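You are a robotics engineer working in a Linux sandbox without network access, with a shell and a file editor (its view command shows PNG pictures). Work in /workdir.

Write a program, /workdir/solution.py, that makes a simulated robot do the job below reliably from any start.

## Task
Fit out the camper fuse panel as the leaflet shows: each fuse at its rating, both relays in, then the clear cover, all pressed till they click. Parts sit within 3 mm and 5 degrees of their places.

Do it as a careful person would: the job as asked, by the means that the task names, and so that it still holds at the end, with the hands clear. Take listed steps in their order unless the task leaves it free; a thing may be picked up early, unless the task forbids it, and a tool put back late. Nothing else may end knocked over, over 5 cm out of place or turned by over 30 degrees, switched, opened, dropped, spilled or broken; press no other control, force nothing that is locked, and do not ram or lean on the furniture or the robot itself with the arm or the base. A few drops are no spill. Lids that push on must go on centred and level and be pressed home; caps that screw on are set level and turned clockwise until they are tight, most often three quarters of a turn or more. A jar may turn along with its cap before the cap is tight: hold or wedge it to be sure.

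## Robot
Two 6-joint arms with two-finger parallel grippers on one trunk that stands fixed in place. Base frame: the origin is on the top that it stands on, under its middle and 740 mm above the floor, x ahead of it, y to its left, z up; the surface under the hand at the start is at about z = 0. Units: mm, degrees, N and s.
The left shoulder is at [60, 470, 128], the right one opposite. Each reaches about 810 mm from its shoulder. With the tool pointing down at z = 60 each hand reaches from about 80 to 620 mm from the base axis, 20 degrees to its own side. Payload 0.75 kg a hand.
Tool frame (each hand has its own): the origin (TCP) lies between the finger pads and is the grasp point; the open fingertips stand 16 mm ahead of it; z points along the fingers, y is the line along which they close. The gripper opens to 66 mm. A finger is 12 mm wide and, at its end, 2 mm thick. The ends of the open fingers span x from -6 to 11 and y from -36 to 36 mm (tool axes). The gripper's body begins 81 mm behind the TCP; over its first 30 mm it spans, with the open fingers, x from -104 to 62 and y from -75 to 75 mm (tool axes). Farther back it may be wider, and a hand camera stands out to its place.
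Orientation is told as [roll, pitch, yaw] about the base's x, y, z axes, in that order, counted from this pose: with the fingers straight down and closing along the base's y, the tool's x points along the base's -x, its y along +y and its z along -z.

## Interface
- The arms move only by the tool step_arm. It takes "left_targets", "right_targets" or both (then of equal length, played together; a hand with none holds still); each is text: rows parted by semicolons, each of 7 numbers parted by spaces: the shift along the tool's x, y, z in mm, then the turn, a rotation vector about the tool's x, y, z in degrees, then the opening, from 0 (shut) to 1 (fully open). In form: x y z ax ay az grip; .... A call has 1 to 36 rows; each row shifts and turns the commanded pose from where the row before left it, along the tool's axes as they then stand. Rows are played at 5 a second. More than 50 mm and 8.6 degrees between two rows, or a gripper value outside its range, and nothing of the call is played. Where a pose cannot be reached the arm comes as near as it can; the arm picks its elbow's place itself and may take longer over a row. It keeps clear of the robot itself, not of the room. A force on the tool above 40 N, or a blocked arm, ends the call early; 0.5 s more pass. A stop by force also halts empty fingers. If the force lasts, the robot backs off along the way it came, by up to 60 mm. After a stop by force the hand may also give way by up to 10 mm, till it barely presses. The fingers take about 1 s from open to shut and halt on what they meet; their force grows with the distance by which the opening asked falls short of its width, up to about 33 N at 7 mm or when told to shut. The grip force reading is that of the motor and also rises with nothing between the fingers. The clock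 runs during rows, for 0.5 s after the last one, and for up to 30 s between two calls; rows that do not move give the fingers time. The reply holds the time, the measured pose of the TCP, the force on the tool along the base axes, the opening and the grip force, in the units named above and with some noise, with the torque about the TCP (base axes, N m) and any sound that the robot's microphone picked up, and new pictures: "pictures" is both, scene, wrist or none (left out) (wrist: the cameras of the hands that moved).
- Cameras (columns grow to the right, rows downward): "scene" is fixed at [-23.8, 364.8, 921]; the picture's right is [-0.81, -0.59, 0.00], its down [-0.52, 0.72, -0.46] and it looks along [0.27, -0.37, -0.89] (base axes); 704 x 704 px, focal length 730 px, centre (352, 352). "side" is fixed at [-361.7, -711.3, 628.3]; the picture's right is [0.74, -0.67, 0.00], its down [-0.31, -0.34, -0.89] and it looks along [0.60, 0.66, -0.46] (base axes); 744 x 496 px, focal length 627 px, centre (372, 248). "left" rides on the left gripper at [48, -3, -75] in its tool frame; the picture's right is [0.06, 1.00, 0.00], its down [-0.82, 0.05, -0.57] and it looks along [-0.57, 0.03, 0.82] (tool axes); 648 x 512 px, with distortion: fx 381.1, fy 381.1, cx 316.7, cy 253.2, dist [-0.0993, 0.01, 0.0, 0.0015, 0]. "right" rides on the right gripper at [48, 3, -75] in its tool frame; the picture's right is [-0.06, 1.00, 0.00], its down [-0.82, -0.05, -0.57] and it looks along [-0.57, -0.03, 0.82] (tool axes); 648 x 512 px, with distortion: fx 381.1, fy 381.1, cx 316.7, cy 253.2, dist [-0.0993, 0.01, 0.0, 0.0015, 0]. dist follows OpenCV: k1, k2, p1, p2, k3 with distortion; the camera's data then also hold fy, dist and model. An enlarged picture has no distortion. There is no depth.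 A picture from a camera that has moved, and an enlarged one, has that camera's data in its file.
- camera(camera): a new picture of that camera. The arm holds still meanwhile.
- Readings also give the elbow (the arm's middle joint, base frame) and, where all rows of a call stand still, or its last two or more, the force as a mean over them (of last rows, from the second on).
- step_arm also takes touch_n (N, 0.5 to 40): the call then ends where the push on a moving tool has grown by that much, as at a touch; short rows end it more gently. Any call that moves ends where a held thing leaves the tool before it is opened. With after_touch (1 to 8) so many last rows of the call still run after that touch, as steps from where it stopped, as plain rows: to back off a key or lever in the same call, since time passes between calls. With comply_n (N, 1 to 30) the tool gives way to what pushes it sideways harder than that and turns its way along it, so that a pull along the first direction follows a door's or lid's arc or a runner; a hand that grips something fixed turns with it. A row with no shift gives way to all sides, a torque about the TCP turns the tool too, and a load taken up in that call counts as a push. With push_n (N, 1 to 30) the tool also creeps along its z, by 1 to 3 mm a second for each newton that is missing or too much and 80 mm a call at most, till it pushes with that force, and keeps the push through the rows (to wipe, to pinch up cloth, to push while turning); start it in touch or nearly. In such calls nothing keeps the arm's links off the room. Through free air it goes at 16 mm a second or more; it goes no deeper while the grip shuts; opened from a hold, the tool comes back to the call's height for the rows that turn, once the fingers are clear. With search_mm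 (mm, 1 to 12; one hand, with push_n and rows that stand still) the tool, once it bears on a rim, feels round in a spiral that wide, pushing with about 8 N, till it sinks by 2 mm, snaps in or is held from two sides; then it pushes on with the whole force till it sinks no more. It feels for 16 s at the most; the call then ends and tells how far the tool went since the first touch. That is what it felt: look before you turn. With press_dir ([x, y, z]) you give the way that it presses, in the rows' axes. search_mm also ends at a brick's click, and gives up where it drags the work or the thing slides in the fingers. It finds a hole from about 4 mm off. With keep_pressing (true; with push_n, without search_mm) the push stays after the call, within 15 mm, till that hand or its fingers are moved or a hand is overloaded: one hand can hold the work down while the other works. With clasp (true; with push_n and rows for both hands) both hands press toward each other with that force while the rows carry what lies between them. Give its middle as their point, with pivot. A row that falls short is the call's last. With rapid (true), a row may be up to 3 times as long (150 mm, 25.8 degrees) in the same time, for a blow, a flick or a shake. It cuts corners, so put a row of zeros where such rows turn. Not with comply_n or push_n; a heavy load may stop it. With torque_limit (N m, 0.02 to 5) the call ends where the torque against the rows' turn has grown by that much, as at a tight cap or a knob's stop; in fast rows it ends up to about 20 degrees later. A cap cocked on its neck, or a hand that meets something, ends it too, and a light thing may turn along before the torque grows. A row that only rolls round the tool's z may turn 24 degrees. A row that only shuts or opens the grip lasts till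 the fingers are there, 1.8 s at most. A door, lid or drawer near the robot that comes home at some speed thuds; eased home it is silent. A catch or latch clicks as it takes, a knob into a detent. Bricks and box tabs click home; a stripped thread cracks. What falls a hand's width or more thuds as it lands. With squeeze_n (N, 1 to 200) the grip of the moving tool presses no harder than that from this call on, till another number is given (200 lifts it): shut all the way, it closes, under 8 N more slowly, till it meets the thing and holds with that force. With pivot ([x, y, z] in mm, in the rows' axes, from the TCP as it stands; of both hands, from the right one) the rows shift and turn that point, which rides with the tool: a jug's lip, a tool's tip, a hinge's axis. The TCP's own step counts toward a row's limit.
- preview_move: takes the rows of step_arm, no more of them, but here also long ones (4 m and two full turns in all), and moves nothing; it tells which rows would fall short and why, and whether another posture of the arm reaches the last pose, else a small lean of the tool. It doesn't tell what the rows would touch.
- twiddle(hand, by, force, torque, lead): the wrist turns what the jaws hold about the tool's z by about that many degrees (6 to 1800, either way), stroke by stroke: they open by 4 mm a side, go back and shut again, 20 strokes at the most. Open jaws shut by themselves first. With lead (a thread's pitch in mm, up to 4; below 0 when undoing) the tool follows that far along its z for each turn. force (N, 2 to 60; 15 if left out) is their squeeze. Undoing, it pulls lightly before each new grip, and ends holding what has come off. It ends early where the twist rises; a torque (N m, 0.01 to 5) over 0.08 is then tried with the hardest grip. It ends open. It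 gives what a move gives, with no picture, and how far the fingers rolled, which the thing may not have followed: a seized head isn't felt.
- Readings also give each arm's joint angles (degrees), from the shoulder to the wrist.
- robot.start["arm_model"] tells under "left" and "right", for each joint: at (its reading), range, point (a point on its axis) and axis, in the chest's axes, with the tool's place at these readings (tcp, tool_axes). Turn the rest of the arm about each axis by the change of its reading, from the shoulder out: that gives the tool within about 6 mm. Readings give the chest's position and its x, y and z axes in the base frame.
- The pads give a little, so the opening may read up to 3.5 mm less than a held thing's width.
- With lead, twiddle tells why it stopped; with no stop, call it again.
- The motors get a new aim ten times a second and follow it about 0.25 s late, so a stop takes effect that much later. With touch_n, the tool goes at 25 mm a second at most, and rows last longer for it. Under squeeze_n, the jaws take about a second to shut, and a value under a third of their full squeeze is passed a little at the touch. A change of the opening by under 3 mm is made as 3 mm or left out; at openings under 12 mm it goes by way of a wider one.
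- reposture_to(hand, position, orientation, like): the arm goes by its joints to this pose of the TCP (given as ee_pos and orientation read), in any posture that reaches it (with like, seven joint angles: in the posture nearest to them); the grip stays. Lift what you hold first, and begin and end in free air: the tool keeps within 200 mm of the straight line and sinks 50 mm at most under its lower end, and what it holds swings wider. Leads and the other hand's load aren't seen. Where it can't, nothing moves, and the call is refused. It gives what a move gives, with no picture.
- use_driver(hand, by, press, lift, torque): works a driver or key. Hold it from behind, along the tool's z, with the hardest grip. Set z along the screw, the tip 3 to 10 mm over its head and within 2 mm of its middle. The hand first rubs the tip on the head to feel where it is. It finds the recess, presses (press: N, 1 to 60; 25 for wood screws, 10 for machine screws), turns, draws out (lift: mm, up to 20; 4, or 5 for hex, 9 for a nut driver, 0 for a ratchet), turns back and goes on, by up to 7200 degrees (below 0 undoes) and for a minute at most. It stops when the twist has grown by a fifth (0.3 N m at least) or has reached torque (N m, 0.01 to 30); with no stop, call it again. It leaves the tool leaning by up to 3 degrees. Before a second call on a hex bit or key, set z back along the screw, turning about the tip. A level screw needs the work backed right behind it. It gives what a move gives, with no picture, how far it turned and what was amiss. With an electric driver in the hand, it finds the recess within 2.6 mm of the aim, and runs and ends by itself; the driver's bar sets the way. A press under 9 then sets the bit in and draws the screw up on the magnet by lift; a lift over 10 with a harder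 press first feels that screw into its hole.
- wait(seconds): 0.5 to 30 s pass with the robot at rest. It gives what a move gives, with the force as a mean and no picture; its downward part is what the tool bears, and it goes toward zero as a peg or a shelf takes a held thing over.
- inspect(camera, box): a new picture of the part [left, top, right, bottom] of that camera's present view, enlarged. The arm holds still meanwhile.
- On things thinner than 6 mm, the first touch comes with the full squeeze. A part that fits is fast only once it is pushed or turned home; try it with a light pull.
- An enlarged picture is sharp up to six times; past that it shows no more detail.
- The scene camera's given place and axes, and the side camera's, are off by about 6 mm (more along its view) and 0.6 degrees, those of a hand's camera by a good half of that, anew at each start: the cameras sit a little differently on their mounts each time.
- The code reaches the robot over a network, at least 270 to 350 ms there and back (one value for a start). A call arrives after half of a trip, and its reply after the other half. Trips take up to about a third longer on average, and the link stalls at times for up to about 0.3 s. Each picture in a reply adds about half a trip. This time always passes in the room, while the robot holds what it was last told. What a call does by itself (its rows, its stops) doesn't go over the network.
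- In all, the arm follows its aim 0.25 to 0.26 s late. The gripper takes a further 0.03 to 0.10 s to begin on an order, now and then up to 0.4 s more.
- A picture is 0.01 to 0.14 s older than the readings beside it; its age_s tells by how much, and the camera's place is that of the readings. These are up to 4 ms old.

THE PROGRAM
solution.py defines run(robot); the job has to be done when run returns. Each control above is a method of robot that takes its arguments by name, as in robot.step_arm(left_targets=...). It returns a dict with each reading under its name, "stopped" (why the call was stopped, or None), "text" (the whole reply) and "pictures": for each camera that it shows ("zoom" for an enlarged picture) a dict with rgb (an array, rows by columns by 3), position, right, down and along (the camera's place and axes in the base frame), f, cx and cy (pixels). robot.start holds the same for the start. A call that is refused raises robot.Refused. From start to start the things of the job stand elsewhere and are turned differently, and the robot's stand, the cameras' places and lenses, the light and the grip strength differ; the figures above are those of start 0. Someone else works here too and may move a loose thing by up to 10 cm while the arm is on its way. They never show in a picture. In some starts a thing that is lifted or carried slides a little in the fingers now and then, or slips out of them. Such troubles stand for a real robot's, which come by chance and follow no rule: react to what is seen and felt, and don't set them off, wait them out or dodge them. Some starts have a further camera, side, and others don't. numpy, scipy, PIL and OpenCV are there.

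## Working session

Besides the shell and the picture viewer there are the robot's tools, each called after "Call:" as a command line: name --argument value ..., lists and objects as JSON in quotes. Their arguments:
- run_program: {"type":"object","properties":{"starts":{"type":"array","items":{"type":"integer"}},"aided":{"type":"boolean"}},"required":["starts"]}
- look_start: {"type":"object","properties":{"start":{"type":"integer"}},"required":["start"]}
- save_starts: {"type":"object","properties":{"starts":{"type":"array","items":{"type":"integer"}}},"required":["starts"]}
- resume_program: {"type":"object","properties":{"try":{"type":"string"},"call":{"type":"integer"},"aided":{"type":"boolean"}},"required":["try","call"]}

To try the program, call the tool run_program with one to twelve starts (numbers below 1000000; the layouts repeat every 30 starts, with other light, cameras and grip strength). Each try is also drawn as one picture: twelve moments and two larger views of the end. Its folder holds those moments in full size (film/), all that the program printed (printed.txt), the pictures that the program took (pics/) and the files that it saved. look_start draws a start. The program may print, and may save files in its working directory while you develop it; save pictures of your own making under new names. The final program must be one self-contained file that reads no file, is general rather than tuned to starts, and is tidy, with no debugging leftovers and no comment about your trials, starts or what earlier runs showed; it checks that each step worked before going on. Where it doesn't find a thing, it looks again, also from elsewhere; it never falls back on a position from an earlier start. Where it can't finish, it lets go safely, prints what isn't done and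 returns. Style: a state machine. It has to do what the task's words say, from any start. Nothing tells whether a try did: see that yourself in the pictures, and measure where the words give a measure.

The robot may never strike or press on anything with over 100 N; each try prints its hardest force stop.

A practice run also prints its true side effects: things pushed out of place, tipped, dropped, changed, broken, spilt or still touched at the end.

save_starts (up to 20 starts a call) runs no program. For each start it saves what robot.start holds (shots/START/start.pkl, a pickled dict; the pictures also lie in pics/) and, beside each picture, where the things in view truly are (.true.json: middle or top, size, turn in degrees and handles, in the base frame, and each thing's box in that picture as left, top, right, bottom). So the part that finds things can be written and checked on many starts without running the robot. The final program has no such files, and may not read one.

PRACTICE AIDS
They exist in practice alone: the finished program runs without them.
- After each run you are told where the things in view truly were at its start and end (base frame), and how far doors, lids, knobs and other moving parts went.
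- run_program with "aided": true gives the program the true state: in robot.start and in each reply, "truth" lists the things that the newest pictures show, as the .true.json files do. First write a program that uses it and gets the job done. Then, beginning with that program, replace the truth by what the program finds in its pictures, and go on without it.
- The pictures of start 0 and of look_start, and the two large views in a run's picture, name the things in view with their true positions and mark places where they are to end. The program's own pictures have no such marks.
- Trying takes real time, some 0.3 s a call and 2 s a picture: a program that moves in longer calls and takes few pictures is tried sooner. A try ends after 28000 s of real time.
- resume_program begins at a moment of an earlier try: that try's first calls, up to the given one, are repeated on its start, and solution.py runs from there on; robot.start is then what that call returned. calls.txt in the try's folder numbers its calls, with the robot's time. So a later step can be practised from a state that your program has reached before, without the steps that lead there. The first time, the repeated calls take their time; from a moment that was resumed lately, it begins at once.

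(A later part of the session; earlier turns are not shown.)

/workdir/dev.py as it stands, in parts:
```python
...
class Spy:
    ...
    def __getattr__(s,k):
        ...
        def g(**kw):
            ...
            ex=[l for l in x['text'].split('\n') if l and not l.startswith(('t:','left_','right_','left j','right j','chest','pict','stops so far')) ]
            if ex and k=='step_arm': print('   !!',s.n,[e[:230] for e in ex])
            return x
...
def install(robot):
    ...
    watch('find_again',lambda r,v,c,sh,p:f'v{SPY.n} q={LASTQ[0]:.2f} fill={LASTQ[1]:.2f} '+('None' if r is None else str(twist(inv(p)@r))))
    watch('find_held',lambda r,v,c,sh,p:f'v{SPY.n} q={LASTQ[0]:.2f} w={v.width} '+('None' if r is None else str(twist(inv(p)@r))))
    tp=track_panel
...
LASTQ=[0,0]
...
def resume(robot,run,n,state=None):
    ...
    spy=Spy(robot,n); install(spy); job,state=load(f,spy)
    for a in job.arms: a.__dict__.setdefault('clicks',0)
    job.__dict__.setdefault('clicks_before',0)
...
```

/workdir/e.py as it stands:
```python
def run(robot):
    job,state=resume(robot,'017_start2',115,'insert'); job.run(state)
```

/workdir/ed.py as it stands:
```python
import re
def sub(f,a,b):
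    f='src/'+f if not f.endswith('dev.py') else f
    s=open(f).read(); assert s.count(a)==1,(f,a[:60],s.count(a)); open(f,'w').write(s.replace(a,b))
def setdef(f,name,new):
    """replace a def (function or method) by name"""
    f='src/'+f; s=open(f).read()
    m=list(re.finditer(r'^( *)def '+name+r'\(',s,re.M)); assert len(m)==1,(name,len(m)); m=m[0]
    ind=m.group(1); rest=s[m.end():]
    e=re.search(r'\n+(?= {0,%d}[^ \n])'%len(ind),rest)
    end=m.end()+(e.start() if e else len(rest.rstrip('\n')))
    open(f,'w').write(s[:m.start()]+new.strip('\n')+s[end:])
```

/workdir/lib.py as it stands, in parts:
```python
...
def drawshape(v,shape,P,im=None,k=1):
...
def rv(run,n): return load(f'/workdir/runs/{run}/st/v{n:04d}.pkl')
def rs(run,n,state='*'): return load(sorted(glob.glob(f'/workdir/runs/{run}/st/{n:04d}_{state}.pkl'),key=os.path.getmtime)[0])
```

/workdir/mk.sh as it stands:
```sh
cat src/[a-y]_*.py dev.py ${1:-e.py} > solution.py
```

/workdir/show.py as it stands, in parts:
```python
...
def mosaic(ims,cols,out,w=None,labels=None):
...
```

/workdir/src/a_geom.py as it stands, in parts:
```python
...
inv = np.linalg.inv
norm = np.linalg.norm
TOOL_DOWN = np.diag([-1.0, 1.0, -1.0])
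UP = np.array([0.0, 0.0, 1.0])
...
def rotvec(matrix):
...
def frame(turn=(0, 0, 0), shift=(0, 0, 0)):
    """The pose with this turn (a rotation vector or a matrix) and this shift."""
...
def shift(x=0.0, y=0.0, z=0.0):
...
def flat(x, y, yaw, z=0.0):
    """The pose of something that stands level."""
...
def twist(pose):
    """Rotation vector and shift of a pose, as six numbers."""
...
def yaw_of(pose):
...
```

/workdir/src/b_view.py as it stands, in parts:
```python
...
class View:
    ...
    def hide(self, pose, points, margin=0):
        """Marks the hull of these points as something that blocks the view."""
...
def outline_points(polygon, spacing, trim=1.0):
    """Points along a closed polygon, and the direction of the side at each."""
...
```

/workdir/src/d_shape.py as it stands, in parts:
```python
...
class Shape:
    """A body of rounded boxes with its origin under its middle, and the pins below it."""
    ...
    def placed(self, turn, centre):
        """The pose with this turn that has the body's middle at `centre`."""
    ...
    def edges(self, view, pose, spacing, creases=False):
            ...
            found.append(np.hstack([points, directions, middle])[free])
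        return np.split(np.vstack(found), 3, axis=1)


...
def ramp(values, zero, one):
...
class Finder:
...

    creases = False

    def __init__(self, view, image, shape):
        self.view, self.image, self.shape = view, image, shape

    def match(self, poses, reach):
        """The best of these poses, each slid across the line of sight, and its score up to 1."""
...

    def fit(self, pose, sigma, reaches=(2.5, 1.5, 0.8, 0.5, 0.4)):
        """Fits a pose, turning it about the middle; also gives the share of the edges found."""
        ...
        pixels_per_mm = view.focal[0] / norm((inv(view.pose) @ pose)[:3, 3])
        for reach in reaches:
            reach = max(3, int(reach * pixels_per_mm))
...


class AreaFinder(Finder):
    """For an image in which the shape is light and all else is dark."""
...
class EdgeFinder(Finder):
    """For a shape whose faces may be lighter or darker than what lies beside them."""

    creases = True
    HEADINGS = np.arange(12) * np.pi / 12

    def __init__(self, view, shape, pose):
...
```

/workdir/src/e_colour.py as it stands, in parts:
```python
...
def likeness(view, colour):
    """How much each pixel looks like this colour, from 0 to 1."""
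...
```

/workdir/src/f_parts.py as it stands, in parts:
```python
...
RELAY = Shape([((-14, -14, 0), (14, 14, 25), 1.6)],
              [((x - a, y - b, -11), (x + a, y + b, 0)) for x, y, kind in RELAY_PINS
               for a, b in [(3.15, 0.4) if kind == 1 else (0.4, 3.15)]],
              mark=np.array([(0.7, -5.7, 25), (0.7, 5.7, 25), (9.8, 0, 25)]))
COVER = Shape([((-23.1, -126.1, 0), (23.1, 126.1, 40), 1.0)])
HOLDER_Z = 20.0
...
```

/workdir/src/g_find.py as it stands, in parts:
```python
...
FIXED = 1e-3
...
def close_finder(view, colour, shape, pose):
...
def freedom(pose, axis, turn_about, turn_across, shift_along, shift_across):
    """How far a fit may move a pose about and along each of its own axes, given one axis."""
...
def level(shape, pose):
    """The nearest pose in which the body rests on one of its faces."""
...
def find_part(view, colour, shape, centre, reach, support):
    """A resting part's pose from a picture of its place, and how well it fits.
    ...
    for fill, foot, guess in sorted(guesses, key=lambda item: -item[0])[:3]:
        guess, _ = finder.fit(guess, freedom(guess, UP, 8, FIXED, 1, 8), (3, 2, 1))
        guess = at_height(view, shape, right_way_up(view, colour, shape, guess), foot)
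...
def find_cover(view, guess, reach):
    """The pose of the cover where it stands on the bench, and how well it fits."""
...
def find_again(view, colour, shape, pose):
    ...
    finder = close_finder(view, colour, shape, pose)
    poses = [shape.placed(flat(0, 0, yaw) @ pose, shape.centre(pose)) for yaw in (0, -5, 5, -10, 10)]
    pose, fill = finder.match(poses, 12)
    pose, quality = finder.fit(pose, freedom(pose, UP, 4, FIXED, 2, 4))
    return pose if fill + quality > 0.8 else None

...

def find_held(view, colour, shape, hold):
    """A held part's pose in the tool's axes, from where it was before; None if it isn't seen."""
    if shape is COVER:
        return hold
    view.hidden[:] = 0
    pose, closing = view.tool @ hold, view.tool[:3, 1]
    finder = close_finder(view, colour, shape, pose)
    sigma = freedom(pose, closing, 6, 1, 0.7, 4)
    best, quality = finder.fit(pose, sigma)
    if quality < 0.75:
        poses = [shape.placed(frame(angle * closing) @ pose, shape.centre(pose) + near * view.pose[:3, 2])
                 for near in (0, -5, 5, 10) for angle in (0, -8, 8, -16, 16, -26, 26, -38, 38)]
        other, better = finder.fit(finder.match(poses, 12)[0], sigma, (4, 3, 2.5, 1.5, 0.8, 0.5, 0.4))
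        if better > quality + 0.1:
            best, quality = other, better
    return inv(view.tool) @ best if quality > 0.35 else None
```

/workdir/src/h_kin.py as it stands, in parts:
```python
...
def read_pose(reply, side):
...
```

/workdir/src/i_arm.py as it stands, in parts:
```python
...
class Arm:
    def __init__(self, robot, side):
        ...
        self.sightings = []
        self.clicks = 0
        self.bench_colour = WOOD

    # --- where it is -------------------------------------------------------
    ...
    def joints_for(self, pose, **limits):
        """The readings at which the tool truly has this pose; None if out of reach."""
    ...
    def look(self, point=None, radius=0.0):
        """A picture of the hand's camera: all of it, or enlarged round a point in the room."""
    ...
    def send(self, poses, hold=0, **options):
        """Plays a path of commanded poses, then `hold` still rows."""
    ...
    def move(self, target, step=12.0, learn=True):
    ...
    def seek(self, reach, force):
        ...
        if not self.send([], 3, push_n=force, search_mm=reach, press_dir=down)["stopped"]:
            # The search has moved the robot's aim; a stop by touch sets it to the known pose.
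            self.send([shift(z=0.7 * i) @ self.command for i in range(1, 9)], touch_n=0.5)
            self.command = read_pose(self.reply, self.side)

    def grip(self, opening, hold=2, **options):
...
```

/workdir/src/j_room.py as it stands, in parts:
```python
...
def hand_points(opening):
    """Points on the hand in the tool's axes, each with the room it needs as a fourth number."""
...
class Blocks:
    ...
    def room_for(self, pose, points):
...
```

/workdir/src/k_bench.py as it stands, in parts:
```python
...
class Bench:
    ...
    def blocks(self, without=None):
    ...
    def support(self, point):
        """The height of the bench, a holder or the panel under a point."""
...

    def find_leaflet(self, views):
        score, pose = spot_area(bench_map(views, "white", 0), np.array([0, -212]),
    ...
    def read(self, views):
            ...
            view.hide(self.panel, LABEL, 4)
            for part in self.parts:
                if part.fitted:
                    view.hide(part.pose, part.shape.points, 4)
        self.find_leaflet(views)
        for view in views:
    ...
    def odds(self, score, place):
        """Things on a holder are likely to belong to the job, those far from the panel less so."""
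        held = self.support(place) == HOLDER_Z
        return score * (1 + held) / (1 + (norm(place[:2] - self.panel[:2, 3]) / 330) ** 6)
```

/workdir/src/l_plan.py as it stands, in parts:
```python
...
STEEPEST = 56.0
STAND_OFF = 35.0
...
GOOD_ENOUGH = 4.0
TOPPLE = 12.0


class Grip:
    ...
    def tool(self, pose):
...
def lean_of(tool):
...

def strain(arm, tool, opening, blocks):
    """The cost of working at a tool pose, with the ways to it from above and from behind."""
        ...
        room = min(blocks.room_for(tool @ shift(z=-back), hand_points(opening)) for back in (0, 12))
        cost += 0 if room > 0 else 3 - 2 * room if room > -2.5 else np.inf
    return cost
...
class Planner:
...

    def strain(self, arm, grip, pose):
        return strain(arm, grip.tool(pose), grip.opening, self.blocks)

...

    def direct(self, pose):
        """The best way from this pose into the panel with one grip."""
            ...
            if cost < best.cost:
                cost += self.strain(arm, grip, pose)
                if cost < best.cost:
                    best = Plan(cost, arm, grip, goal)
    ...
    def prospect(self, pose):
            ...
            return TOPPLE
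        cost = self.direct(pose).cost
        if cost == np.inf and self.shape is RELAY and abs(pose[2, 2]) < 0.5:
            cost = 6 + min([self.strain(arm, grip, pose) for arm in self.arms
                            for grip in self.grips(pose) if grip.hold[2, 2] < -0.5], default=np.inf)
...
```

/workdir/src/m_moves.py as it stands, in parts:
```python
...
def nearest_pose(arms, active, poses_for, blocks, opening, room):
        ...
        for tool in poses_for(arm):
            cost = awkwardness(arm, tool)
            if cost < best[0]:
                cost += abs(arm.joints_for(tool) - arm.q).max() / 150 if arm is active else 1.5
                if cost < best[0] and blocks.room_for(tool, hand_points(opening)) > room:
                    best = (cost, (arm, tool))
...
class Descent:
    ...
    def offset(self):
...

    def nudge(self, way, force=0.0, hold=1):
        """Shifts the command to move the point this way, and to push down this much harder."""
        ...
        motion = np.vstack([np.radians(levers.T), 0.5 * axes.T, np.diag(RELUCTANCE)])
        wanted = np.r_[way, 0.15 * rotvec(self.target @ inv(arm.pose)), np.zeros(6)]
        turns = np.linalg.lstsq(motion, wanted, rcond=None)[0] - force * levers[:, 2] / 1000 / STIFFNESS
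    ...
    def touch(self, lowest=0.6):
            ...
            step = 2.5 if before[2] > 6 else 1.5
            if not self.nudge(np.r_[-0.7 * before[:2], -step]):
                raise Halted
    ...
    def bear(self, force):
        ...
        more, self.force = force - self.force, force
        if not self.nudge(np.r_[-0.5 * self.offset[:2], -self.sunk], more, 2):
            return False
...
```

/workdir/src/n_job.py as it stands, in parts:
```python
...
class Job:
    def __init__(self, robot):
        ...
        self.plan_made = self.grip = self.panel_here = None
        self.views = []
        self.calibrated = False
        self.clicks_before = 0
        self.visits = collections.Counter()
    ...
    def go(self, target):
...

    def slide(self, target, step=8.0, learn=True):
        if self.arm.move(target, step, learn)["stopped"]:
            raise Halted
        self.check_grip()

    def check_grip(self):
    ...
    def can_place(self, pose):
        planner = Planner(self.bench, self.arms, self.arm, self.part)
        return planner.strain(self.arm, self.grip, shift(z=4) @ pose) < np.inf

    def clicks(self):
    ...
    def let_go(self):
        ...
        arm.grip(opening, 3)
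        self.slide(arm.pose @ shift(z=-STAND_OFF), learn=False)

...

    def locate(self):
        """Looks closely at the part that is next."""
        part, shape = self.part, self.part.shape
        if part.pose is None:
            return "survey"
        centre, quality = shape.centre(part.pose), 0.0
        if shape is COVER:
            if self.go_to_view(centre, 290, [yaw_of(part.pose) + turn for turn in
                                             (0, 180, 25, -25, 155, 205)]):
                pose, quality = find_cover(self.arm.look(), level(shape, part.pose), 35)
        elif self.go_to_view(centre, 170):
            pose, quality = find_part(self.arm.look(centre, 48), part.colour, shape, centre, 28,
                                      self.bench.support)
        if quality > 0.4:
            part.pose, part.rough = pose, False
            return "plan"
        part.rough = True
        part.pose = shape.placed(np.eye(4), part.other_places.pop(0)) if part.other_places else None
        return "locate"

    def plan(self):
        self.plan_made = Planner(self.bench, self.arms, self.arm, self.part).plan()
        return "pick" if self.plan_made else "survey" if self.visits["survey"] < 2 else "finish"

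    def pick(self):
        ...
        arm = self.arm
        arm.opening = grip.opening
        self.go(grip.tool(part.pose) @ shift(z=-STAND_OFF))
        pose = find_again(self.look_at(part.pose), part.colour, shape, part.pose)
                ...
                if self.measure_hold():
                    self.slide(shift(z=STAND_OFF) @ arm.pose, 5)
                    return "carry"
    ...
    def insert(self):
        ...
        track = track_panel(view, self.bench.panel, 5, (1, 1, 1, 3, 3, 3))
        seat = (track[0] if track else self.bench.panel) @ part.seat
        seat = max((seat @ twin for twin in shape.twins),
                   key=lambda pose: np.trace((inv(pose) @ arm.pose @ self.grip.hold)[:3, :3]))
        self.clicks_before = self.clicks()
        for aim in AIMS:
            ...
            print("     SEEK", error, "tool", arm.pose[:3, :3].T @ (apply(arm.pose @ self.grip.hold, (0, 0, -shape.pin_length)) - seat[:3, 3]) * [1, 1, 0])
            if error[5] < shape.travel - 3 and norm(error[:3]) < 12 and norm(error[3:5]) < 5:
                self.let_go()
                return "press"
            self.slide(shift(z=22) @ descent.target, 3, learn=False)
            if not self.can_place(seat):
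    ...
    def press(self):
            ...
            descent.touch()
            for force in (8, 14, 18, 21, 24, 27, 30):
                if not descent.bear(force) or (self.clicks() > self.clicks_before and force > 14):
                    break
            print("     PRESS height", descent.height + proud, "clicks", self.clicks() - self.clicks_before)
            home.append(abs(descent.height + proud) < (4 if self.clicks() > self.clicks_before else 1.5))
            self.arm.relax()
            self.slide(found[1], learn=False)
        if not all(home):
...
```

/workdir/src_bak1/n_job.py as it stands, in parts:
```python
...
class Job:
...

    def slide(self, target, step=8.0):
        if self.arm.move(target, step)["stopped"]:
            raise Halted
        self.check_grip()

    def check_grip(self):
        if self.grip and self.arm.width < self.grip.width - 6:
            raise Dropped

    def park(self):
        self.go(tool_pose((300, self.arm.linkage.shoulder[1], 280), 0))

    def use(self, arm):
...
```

View /workdir/v/a.png

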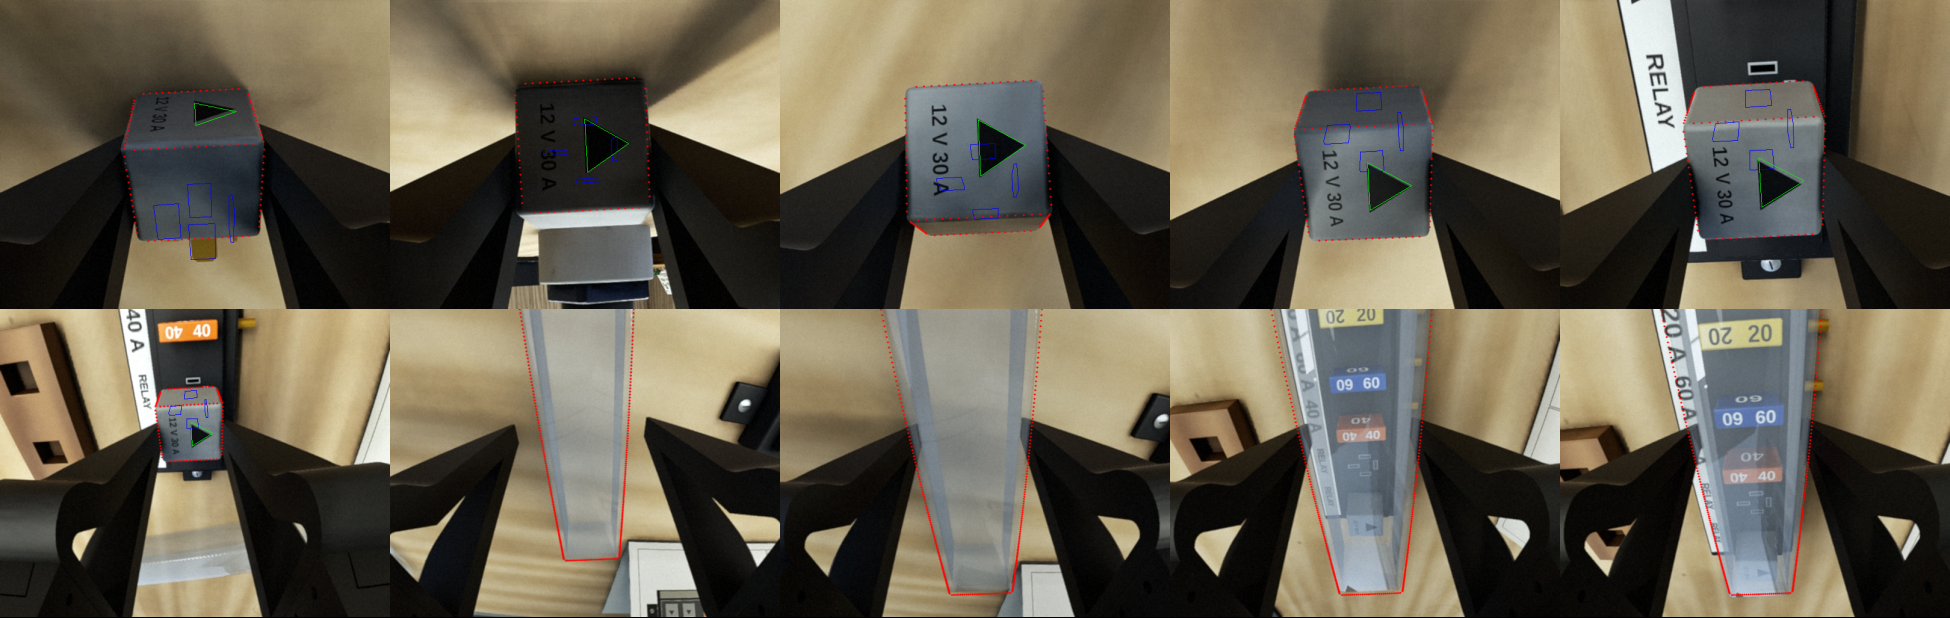

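```bash
cd /workdir; cat > t25.py <<'E'
from lib import *
R='023_start2'; ims=[]
j=rs(R,522,'insert')[0]; H=j.grip.hold; print(twist(j.bench.panel), twist(inv(H)))
v=rv(R,532); print('seated',twist(inv(j.bench.panel@shift(z=21))@v.tool@H))
for w,l in((23.1,126.1),(23.5,126.5)):
  S=Shape([((-w,-l,0),(w,l,40),1.0)])
  for n in (508,510,517,519,523,532):
    v=rv(R,n); P=v.tool@H if n>510 else rs(R,518,'carry')[0].part.pose
    if n>510: v.hidden[:]=0
    for F in (AreaFinder(v,likeness(v,'clear'),S),EdgeFinder(v,S,P)):
        F.creases=False
        Q,q=F.fit(P,freedom(P,v.tool[:3,1],3,1,1,4),(3,2,1.5,1,.7)); print(w,n,type(F).__name__[0],round(q,2),twist(inv(P)@Q))
    if w>23.2: ims.append(drawshape(v,S,Q))
mosaic(ims,3,'v/a.png',648)
E
python t25.py
```

```text
[  0.     0.    -0.65 346.61 -50.55   0.  ] [127.1  127.1   -0.4   -0.    -5.3   37.08]
seated [ 1.56 -0.31  0.13  0.66  2.93  2.11]
23.1 508 A 0.95 [ 0.64 -2.03 -0.2   0.33 -2.47 -2.37]
23.1 508 E 0.9 [ 0.24  0.21 -0.08  0.2  -2.24 -1.84]
23.1 510 A 0.98 [ 0.   -0.57 -0.05  0.37 -1.09 -0.66]
23.1 510 E 0.69 [ 0.37  1.32 -0.02 -0.23 -2.79 -1.04]
23.1 517 A 0.86 [-0.06 -0.72 -0.16  0.1  -0.35 -2.41]
23.1 517 E 0.71 [ 0.03  0.16 -0.25 -0.26  0.65 -1.88]
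23.1 519 A 0.74 [ 0.07 -1.05 -0.2   0.31 -1.88 -2.5 ]
23.1 519 E 0.8 [ 0.37 -0.28 -0.35 -0.07 -1.23 -1.96]
23.1 523 A 0.88 [ 0.06  0.14 -0.36 -0.23 -1.73 -2.44]
23.1 523 E 0.84 [ 0.13 -0.34 -0.29  0.24 -2.27 -3.  ]
23.1 532 A 0.62 [-1.45  0.5  -0.32 -0.54 -1.79 -1.47]
23.1 532 E 0.82 [-0.73  0.38 -0.31 -0.49 -3.95 -1.52]
23.5 508 A 0.93 [ 0.7  -0.6  -0.21 -0.23 -2.26 -2.95]
23.5 508 E 0.93 [ 0.44  0.89 -0.13 -0.47 -3.26 -3.91]
23.5 510 A 0.98 [ 0.01 -0.58 -0.04  0.35 -3.75 -2.53]
23.5 510 E 0.68 [ 0.4   1.32 -0.02 -0.25 -5.57 -2.95]
23.5 517 A 0.86 [-0.05 -0.73 -0.16  0.05 -2.99 -3.76]
23.5 517 E 0.71 [ 0.03  0.17 -0.25 -0.31 -1.95 -3.23]
23.5 519 A 0.74 [ 0.06 -1.05 -0.19  0.25 -4.52 -3.87]
23.5 519 E 0.75 [ 0.36  2.37 -0.34 -1.61 -4.74 -3.3 ]
23.5 523 A 0.88 [ 0.06  0.13 -0.36 -0.28 -4.37 -3.79]
23.5 523 E 0.84 [ 0.12 -0.3  -0.29  0.17 -4.94 -4.37]
23.5 532 A 0.62 [-1.46  0.5  -0.32 -0.6  -4.42 -2.78]
23.5 532 E 0.82 [-0.74  0.34 -0.32 -0.52 -6.61 -2.85]
```

View /workdir/v/a.png

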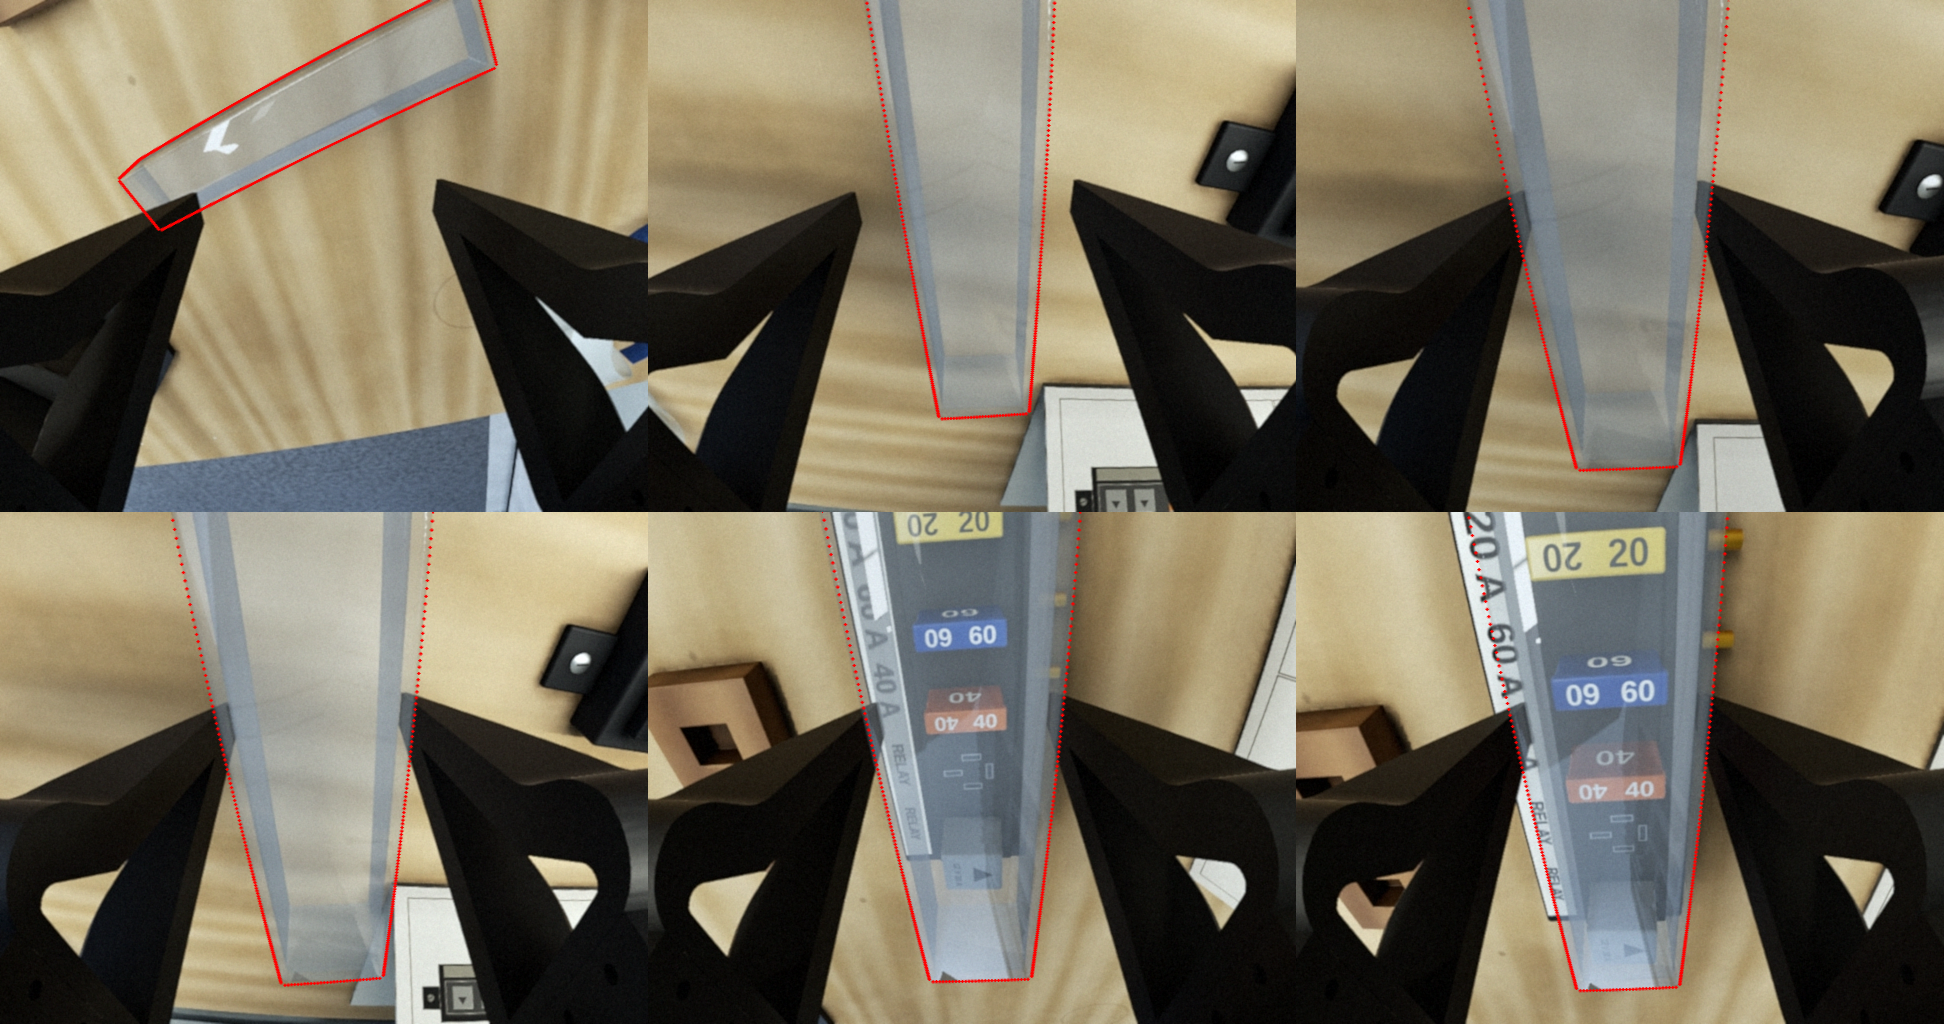

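```bash
cd /workdir; python - <<'E'
from ed import *
sub('f_parts.py','((-23.1, -126.1, 0), (23.1, 126.1, 40), 1.0)','((-23.2, -126.2, 0), (23.2, 126.2, 40), 1.0)')
sub('d_shape.py','''    creases = False

''','''    creases = False
    reaches = (2.5, 1.5, 0.8, 0.5, 0.4)

''')
sub('d_shape.py','def fit(self, pose, sigma, reaches=(2.5, 1.5, 0.8, 0.5, 0.4)):','def fit(self, pose, sigma, reaches=None):')
sub('d_shape.py','for reach in reaches:','for reach in reaches or self.reaches:')
sub('d_shape.py','''    creases = True
''','''    creases = True
    reaches = (1.2, 0.8, 0.5, 0.4)
''')
setdef('g_find.py','find_held','''
def find_held(view, colour, shape, hold):
    """A held part's pose in the tool's axes, from where it was before; None if it isn't seen."""
    view.hidden[:] = 0
    pose, closing = view.tool @ hold, view.tool[:3, 1]
    finder = close_finder(view, colour, shape, pose)
    sigma = freedom(pose, closing, 6, 0.6, 0.7, 4)
    best, quality = finder.fit(finder.match([pose], 3)[0] if shape is RELAY else pose, sigma)
    if quality < 0.7:
        poses = [shape.placed(frame(angle * closing) @ pose, shape.centre(pose) + near * view.pose[:3, 2])
                 for near in (0, -5, 5, 10) for angle in (0, -8, 8, -16, 16, -26, 26, -38, 38)]
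        other = finder.fit(finder.match(poses, 12)[0], sigma, [1.6 * r for r in finder.reaches[:2]])[0]
        other, better = finder.fit(other, sigma)
        if better > quality + 0.12:
            best, quality = other, better
    return inv(view.tool) @ best if quality > 0.35 else None
''')
sub('g_find.py','freedom(guess, UP, 8, FIXED, 1, 8), (3, 2, 1))','freedom(guess, UP, 8, FIXED, 1, 8), finder.reaches[:2] * 2)')
# arm
sub('i_arm.py','''            # The search has moved the robot's aim; a stop by touch sets it to the known pose.
            self.send([shift(z=0.7 * i) @ self.command for i in range(1, 9)], touch_n=0.5)
            self.command = read_pose(self.reply, self.side)
''','''            # The search has shifted the robot's aim by an unknown way; a touch stop draws it in.
            aim = self.command
            self.send([shift(z=0.7 * i) @ aim for i in range(1, 9)], touch_n=0.5)
            self.command = frame(aim[:3, :3], self.reply[self.side + "_ee_pos"])
            self.adrift = True

    def anchor(self):
        """Sets the robot's aim to the one kept here, if they may differ. For free air only."""
        if self.adrift:
            self.adrift = False
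            angles = Rotation.from_matrix(self.command[:3, :3] @ TOOL_DOWN).as_euler("xyz", degrees=True)
            self.reply = self.robot.reposture_to(
                hand=self.side, position=self.command[:3, 3].tolist(), orientation=angles.tolist(),
                like=list(self.reply[self.side + "_joint angles"]))
''')
sub('i_arm.py','''        self.clicks = 0
''','''        self.clicks = 0
        self.adrift = False
''')
sub('m_moves.py','''    def nudge(self, way, force=0.0, hold=1):''','''    def nudge(self, way, turn=(0, 0, 0), force=0.0, hold=1):''')
sub('m_moves.py','''np.r_[way, 0.15 * rotvec(self.target @ inv(arm.pose)), np.zeros(6)]''','''np.r_[way, 0.5 * np.array(turn), np.zeros(6)]''')
sub('m_moves.py','''self.nudge(np.r_[-0.7 * before[:2], -step]):''','''self.nudge(np.r_[-0.7 * before[:2], -step], 0.3 * rotvec(self.target @ inv(arm.pose))):''')
sub('m_moves.py','''self.nudge(np.r_[-0.5 * self.offset[:2], -self.sunk], more, 2):''','''self.nudge(-self.sunk * UP, force=more, hold=3):''')
# planner slack
setdef('l_plan.py','awkwardness','''
def awkwardness(arm, tool, slack=0):
    """How badly a tool pose suits an arm; infinite if it is out of reach, or within `slack` of it."""
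    q = arm.joints_for(tool, margin=7 + slack, longest=592 - 2 * slack)
    if q is None or q[4] < 14 + slack:
        return np.inf
    return ramp(q[2], 50, 30) + ramp(q[4], 35, 14) + (lean_of(tool) / 40) ** 2
''')
setdef('l_plan.py','strain','''
def strain(arm, tool, opening, blocks, slack=0):
    """The cost of working at a tool pose, with the ways to it from above and from behind."""
    if lean_of(tool) > STEEPEST + 1:
        return np.inf
    cost = awkwardness(arm, tool, slack)
    if cost < np.inf:
        cost = max(cost, awkwardness(arm, shift(z=STAND_OFF) @ tool, slack),
                   awkwardness(arm, tool @ shift(z=-STAND_OFF), slack))
    if cost < np.inf:
        room = min(blocks.room_for(tool @ shift(z=-back), hand_points(opening)) for back in (0, 12))
        cost += 0 if room > 0 else 3 - 2 * room if room > slack - 2.5 else np.inf
    return cost
''') if 0 else None
s=open('src/l_plan.py').read()
s=s.replace('def strain(arm, tool, opening, blocks):','def strain(arm, tool, opening, blocks, slack):')
s=s.replace('''    cost = awkwardness(arm, tool)
    if cost < np.inf:
        cost = max(cost, awkwardness(arm, shift(z=STAND_OFF) @ tool),
                   awkwardness(arm, tool @ shift(z=-STAND_OFF)))''','''    cost = awkwardness(arm, tool, slack)
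    if cost < np.inf:
        cost = max(cost, awkwardness(arm, shift(z=STAND_OFF) @ tool, slack),
                   awkwardness(arm, tool @ shift(z=-STAND_OFF), slack))''')
s=s.replace('if room > -2.5 else np.inf','if room > 0.7 * slack - 2.5 else np.inf')
s=s.replace('''    def strain(self, arm, grip, pose):
        return strain(arm, grip.tool(pose), grip.opening, self.blocks)''','''    def strain(self, arm, grip, pose, slack=0):
        return strain(arm, grip.tool(pose), grip.opening, self.blocks, slack)''')
s=s.replace('def direct(self, pose):','def direct(self, pose, slack=0):').replace('''                cost += self.strain(arm, grip, pose)
''','''                cost += self.strain(arm, grip, pose, slack)
''')
s=s.replace('cost = self.direct(pose).cost','cost = self.direct(pose, SLACK).cost').replace('min([self.strain(arm, grip, pose) for arm','min([self.strain(arm, grip, pose, SLACK) for arm')
s=s.replace('TOPPLE = 12.0\n','TOPPLE = 12.0\nSLACK = 3.0  # allowed for a part that is set down a little off its place\n')
open('src/l_plan.py','w').write(s)
sub('n_job.py','''        return planner.strain(self.arm, self.grip, shift(z=4) @ pose) < np.inf''','''        return planner.strain(self.arm, self.grip, shift(z=4) @ pose, -SLACK) < np.inf''')
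# odds
sub('k_bench.py','''        """Things on a holder are likely to belong to the job, those far from the panel less so."""
        held = self.support(place) == HOLDER_Z
        return score * (1 + held) / (1 + (norm(place[:2] - self.panel[:2, 3]) / 330) ** 6)''','''        """A loose part is likely on a holder, and unlikely on the panel or far from it."""
        score *= {0: 1, HOLDER_Z: 2}.get(self.support(place), 0.3)
        return score / (1 + (norm(place[:2] - self.panel[:2, 3]) / 330) ** 6)''')
# job
sub('n_job.py','''    def slide(self, target, step=8.0, learn=True):
        if self.arm.move(target, step, learn)["stopped"]:
            raise Halted
        self.check_grip()
''','''    def slide(self, target, step=8.0):
        if self.arm.move(target, step)["stopped"]:
            raise Halted
        self.check_grip()

    def withdraw(self, target):
        """Goes from a touch back into free air."""
        if self.arm.move(target, 6, learn=False)["stopped"]:
            raise Halted
        self.arm.anchor()
        self.check_grip()
''')
sub('n_job.py','self.slide(arm.pose @ shift(z=-STAND_OFF), learn=False)','self.withdraw(arm.pose @ shift(z=-STAND_OFF))')
sub('n_job.py','self.slide(shift(z=22) @ descent.target, 3, learn=False)','self.withdraw(shift(z=24) @ descent.target)')
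sub('n_job.py','self.slide(shift(z=STAND_OFF) @ arm.pose, 5)','self.withdraw(shift(z=STAND_OFF) @ arm.pose)')
sub('n_job.py','''        self.views = []
        return "locate"
''','''        self.views, self.stale = [], False
        return "locate"
''')
sub('n_job.py','''        self.calibrated = False
''','''        self.calibrated = self.stale = False
''')
setdef('n_job.py','locate','''
    def locate(self):
        """Looks closely at the part that is next."""
        part, shape = self.part, self.part.shape
        if part.pose is None:
            return "survey"
        centre, quality = shape.centre(part.pose), 0.0
        if shape is COVER:
            if self.go_to_view(centre, 290, [yaw_of(part.pose) + turn for turn in
                                             (0, 180, 25, -25, 155, 205)]):
                pose, quality = find_cover(self.arm.look(), level(shape, part.pose), 35)
        elif self.go_to_view(centre, 170):
            view = self.bench.hide_fitted(self.arm.look(centre, 48))
            pose, quality = find_part(view, part.colour, shape, centre, 28, self.bench.support)
        if quality > (0.55 if self.visits["survey"] < 2 else 0.45):
            part.pose, part.rough = pose, False
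            in_socket = self.bench.in_socket(part, pose) and self.visits["press"] % 3 != 2
            return "press" if in_socket else "plan"
        if self.stale or not part.other_places:
            return "survey"
        part.pose, part.rough = shape.placed(np.eye(4), part.other_places.pop(0)), True
        return "locate"
''')
sub('n_job.py','''        arm.opening = grip.opening
        self.go(grip.tool(part.pose)''','''        arm.opening, self.stale = grip.opening, True
        self.go(grip.tool(part.pose)''')
sub('k_bench.py','''            for part in self.parts:
                if part.fitted:
                    view.hide(part.pose, part.shape.points, 4)
''','''            self.hide_fitted(view)
''')
sub('k_bench.py','''    def find_leaflet(self, views):''','''    def seat_for(self, part, pose, panel=None):
        """Of a part's seated poses, the one that is turned most like this pose."""
        seat = (self.panel if panel is None else panel) @ part.seat
        return max((seat @ twin for twin in part.shape.twins),
                   key=lambda other: np.trace((inv(other) @ pose)[:3, :3]))

    def in_socket(self, part, pose):
        error = twist(inv(self.seat_for(part, pose)) @ pose)
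        return norm(error[:3]) < 12 and norm(error[3:5]) < 5.5 and -4 < error[5] < part.shape.travel - 3

    def hide_fitted(self, view):
        for part in self.parts:
            if part.fitted:
                view.hide(part.pose, part.shape.points, 4)
        return view

    def find_leaflet(self, views):''')
sub('n_job.py','''        seat = (track[0] if track else self.bench.panel) @ part.seat
        seat = max((seat @ twin for twin in shape.twins),
                   key=lambda pose: np.trace((inv(pose) @ arm.pose @ self.grip.hold)[:3, :3]))
''','''        seat = self.bench.seat_for(part, arm.pose @ self.grip.hold, track and track[0])
''')
sub('n_job.py','''if error[5] < shape.travel - 3 and norm(error[:3]) < 12 and norm(error[3:5]) < 5:''','''if self.bench.in_socket(part, arm.pose @ self.grip.hold):''')
sub('n_job.py','''            for force in (8, 14, 18, 21, 24, 27, 30):
                if not descent.bear(force) or (self.clicks() > self.clicks_before and force > 14):
                    break
''','''            for force in (11, 18, 23, 27, 31, 34, 36):
                clicked = self.clicks() > self.clicks_before
                if not descent.bear(descent.force if clicked and force > 18 else force) or (
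                        clicked and force >= 18):
                    break
''')
sub('n_job.py','self.slide(found[1], learn=False)','self.withdraw(found[1])')
sub('dev.py',"for a in job.arms: a.__dict__.setdefault('clicks',0)","for a in job.arms: a.__dict__.setdefault('clicks',0); a.__dict__.setdefault('adrift',False)\n    job.__dict__.setdefault('stale',True)")
sub('dev.py',"if ex and k=='step_arm': print('   !!',s.n,[e[:230] for e in ex])","if ex and k in('step_arm','reposture_to'): print('   !!',s.n,k[:4],[e.replace('the commanded pose is now the measured one','').replace('since the first touch','')[:100] for e in ex])")
E
: > e.py; sh mk.sh; python -c "import solution"; cat > t26.py <<'E'
from lib import *
R='023_start2'
for n,m,st in((334,335,'carry'),(409,414,'set_down'),(411,414,'set_down'),(414,414,'set_down'),(435,436,'carry'),(440,440,'insert'),(517,518,'carry'),(519,518,'carry'),(522,522,'insert'),(532,522,'insert')):
    v=rv(R,n); j=rs(R,m,st)[0]; t0=time.time()
    for d in(np.eye(4),frame((3,0,0),(0,1.5,-1.5))):
        H=find_held(v,j.part.colour,j.part.shape,j.grip.hold@d); print(n,round(LASTQ[0],2),twist(inv(j.grip.hold)@H),end='   ')
    print(round(time.time()-t0,1))
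E
python t26.py; python t22.py | head -15
```

```text
334 0.75 [ 0.    0.    0.02  0.   -0.01  0.  ]   334 0.77 [ 0.02  0.02  0.01  0.    0.01 -0.01]   0.1
409 0.72 [-0.63  0.37  0.55 -0.12 -0.35  1.25]   409 0.94 [12.    0.86  0.34 -0.4   6.11 -2.79]   0.0
411 0.74 [-0.78  0.16  0.29 -0.02 -0.21 -0.43]   411 0.78 [-0.77  0.16  0.29 -0.02 -0.21 -0.42]   0.1
414 0.91 [ 1.5   0.37  0.05 -0.09  0.08  0.7 ]   414 0.86 [ 1.48  0.48  0.12 -0.13  0.06  0.73]   0.0
435 0.8 [ 2.23 -0.26  0.82  0.13  0.1  -0.6 ]   435 0.81 [ 2.35 -0.28  0.95  0.15  0.1  -0.65]   0.0
440 0.81 [-0.13 -0.33 -0.11  0.02  0.09  0.43]   440 0.76 [ 0.03  0.02 -0.02 -0.01 -0.02 -0.1 ]   0.0
517 0.84 [ 0.03 -0.92 -0.18  0.2  -1.25 -2.76]   517 0.84 [ 0.03 -0.92 -0.18  0.19 -1.24 -2.76]   0.1
519 0.73 [ 0.07 -1.14 -0.2   0.34 -2.66 -2.88]   519 0.73 [ 0.07 -1.15 -0.19  0.34 -2.65 -2.88]   0.1
522 0.89 [ 0.13  0.08 -0.37 -0.22 -2.73 -2.84]   522 0.89 [ 0.13  0.08 -0.37 -0.22 -2.73 -2.84]   0.1
532 0.61 [-2.01  0.52 -0.47 -0.29 -2.45 -2.85]   532 0.61 [-2.01  0.52 -0.47 -0.29 -2.45 -2.85]   0.8
607 0.68 [ 99.09 -77.56  14.  ] [ 0. -1.  0.] [ 0.99 -0.16  0.  ] 0.5
613 0.0 [ 62.58 -83.7   33.48] [0. 1. 0.] [0.21 0.98 0.  ] 0.0
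615 0.42 [ 338.88 -103.19   41.5 ] [0. 0. 1.] [-0.  0.  1.] 0.5
617 0.31 [ 340.44 -132.56   49.  ] [-1.  0.  0.] [ 1.   -0.01  0.  ] 0.5
621 0.34 [330.61 -98.28  47.5 ] [0. 0. 1.] [-0. -0.  1.] 0.6
623 0.0 [207.53 193.6   39.32] [0. 1. 0.] [ 0.99 -0.1   0.  ] 0.1
644 0.73 [120.32 -22.12  14.  ] [-0. -1.  0.] [ 0.99 -0.15  0.  ] 0.5
650 0.81 [120.62 -23.41  14.  ] [ 0. -1. -0.] [ 0.99 -0.14 -0.  ] 0.6
654 0.79 [120.91 -23.44  14.  ] [-0. -1. -0.] [ 0.99 -0.14 -0.  ] 0.6
662 0.81 [120.53 -23.44  14.  ] [-0. -1. -0.] [ 0.99 -0.14 -0.  ] 0.6
611 [0.22 0.41] None
648 [0.54 0.94] [-0.   -4.24  0.    2.82  0.42 -0.85]
652 [0.75 0.93] [-0.   -0.23 -0.    1.3   0.31 -1.75]
656 [0.72 0.93] [ 0.   -0.74  0.    1.49  0.94 -1.55]
660 [0.54 0.93] [-0.   -4.94 -0.    3.    0.64 -1.28]
```

```bash
cd /workdir; python - <<'E'
from ed import *
sub('d_shape.py','''        return np.split(np.vstack(found), 3, axis=1)''','''        if creases and self.mark is not None and eye[2] > self.high[2] + 10:
            points, directions = outline_points(self.mark, spacing)
            found.append(np.hstack([points, directions, np.tile(self.mark.mean(0), (len(points), 1))]))
        return np.split(np.vstack(found), 3, axis=1)''')
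sub('g_find.py','''    poses = [shape.placed(flat(0, 0, yaw) @ pose, shape.centre(pose)) for yaw in (0, -5, 5, -10, 10)]
    pose, fill = finder.match(poses, 12)
    pose, quality = finder.fit(pose, freedom(pose, UP, 4, FIXED, 2, 4))
    return pose if fill + quality > 0.8 else None''','''    best, least = None, 0.85
    for yaw in (0, -5, 5, -10, 10):
        guess, fill = finder.match([shape.placed(flat(0, 0, yaw) @ pose, shape.centre(pose))], 12)
        guess, quality = finder.fit(guess, freedom(guess, UP, 4, FIXED, 2, 4))
        if fill + quality > least:
            best, least = guess, fill + quality + 0.03
    return best''')
E
cat > t27.py <<'E'
from lib import *
R='023_start2'; ims=[]
for n,m,st in((414,414,'set_down'),(440,440,'insert'),(435,436,'carry')):
    v=rv(R,n); j=rs(R,m,st)[0]; v.hidden[:]=0; P=v.tool@j.grip.hold
    im,_=v.plan(v.rgb,P,np.arange(-15,15,.05),np.arange(-15,15,.05),25); im=np.ascontiguousarray(np.clip(im*1.6,0,255).astype(np.uint8)[...,::-1])
    cv2.polylines(im,[((RELAY.mark[:,1::-1]+15)*20).astype(np.int32)],True,(0,255,0)); ims.append(im)
mosaic(ims,3,'v/a.png')
E
python t27.py; python t26.py | head -6; python t22.py | sed -n 7,15p; python t27.py
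```

```text
334 0.72 [-0.03 -0.13  0.01 -0.   -0.06  0.03]   334 0.75 [-3.32 -0.92 -0.96  0.28 -1.48  0.77]   0.1
409 0.75 [-0.79 -0.34  0.3  -0.03 -0.24 -0.11]   409 0.84 [ 9.57 -1.59 -0.09  0.46  4.9  -2.17]   0.1
411 0.83 [-0.73 -0.76 -0.14  0.16 -0.2  -0.4 ]   411 0.82 [-0.72 -0.77 -0.16  0.16 -0.2  -0.38]   0.0
414 0.83 [ 0.38 -0.24 -0.2   0.05  0.03  0.15]   414 0.84 [ 1.43  0.1   0.04 -0.    0.06  0.73]   0.0
435 0.9 [ 1.13 -0.29  0.06  0.05  0.08 -0.2 ]   435 0.92 [ 1.14 -0.38  0.13  0.07  0.06 -0.25]   0.0
440 0.77 [-0.13 -0.78  0.09  0.09  0.17  0.64]   440 0.81 [-0.09 -0.28 -0.09  0.04  0.07  0.37]   0.0
644 0.73 [120.32 -22.12  14.  ] [-0. -1.  0.] [ 0.99 -0.15  0.  ] 0.5
650 0.81 [120.66 -23.36  14.  ] [ 0. -1. -0.] [ 0.99 -0.14 -0.  ] 0.6
654 0.78 [121.06 -23.34  14.  ] [-0. -1. -0.] [ 0.99 -0.14 -0.  ] 0.6
662 0.76 [120.6  -23.39  14.  ] [ 0. -1. -0.] [ 0.99 -0.14 -0.  ] 0.6
611 [0.   0.25] None
648 [0.54 0.74] [-0.   -0.11  0.    1.1  -0.06  0.49]
652 [0.67 0.75] [-0.   -0.18  0.    1.2   0.3  -0.6 ]
656 [0.68 0.72] [-0.    0.08 -0.    1.14  0.39 -1.78]
660 [0.61 0.71] [-0.   -0.09  0.    1.1   0.14 -0.37]
```

View /workdir/v/a.png

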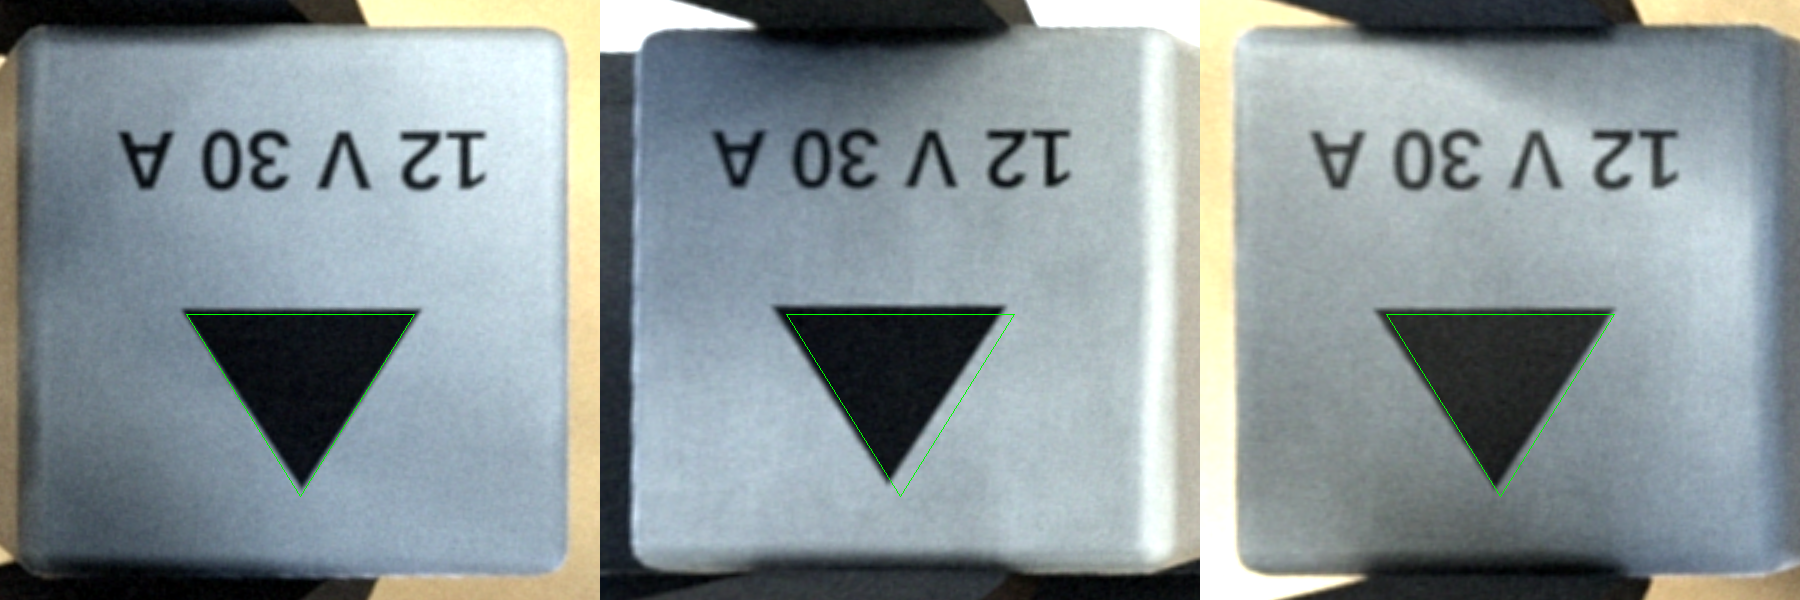

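```bash
cd /workdir; python - <<'E'
from ed import *
sub('f_parts.py','(0.7, -5.7, 25), (0.7, 5.7, 25), (9.8, 0, 25)','(0.45, -5.9, 25), (0.45, 5.9, 25), (9.5, 0, 25)')
E
sh mk.sh; python -c "import solution"
```

```text
(no output)
```

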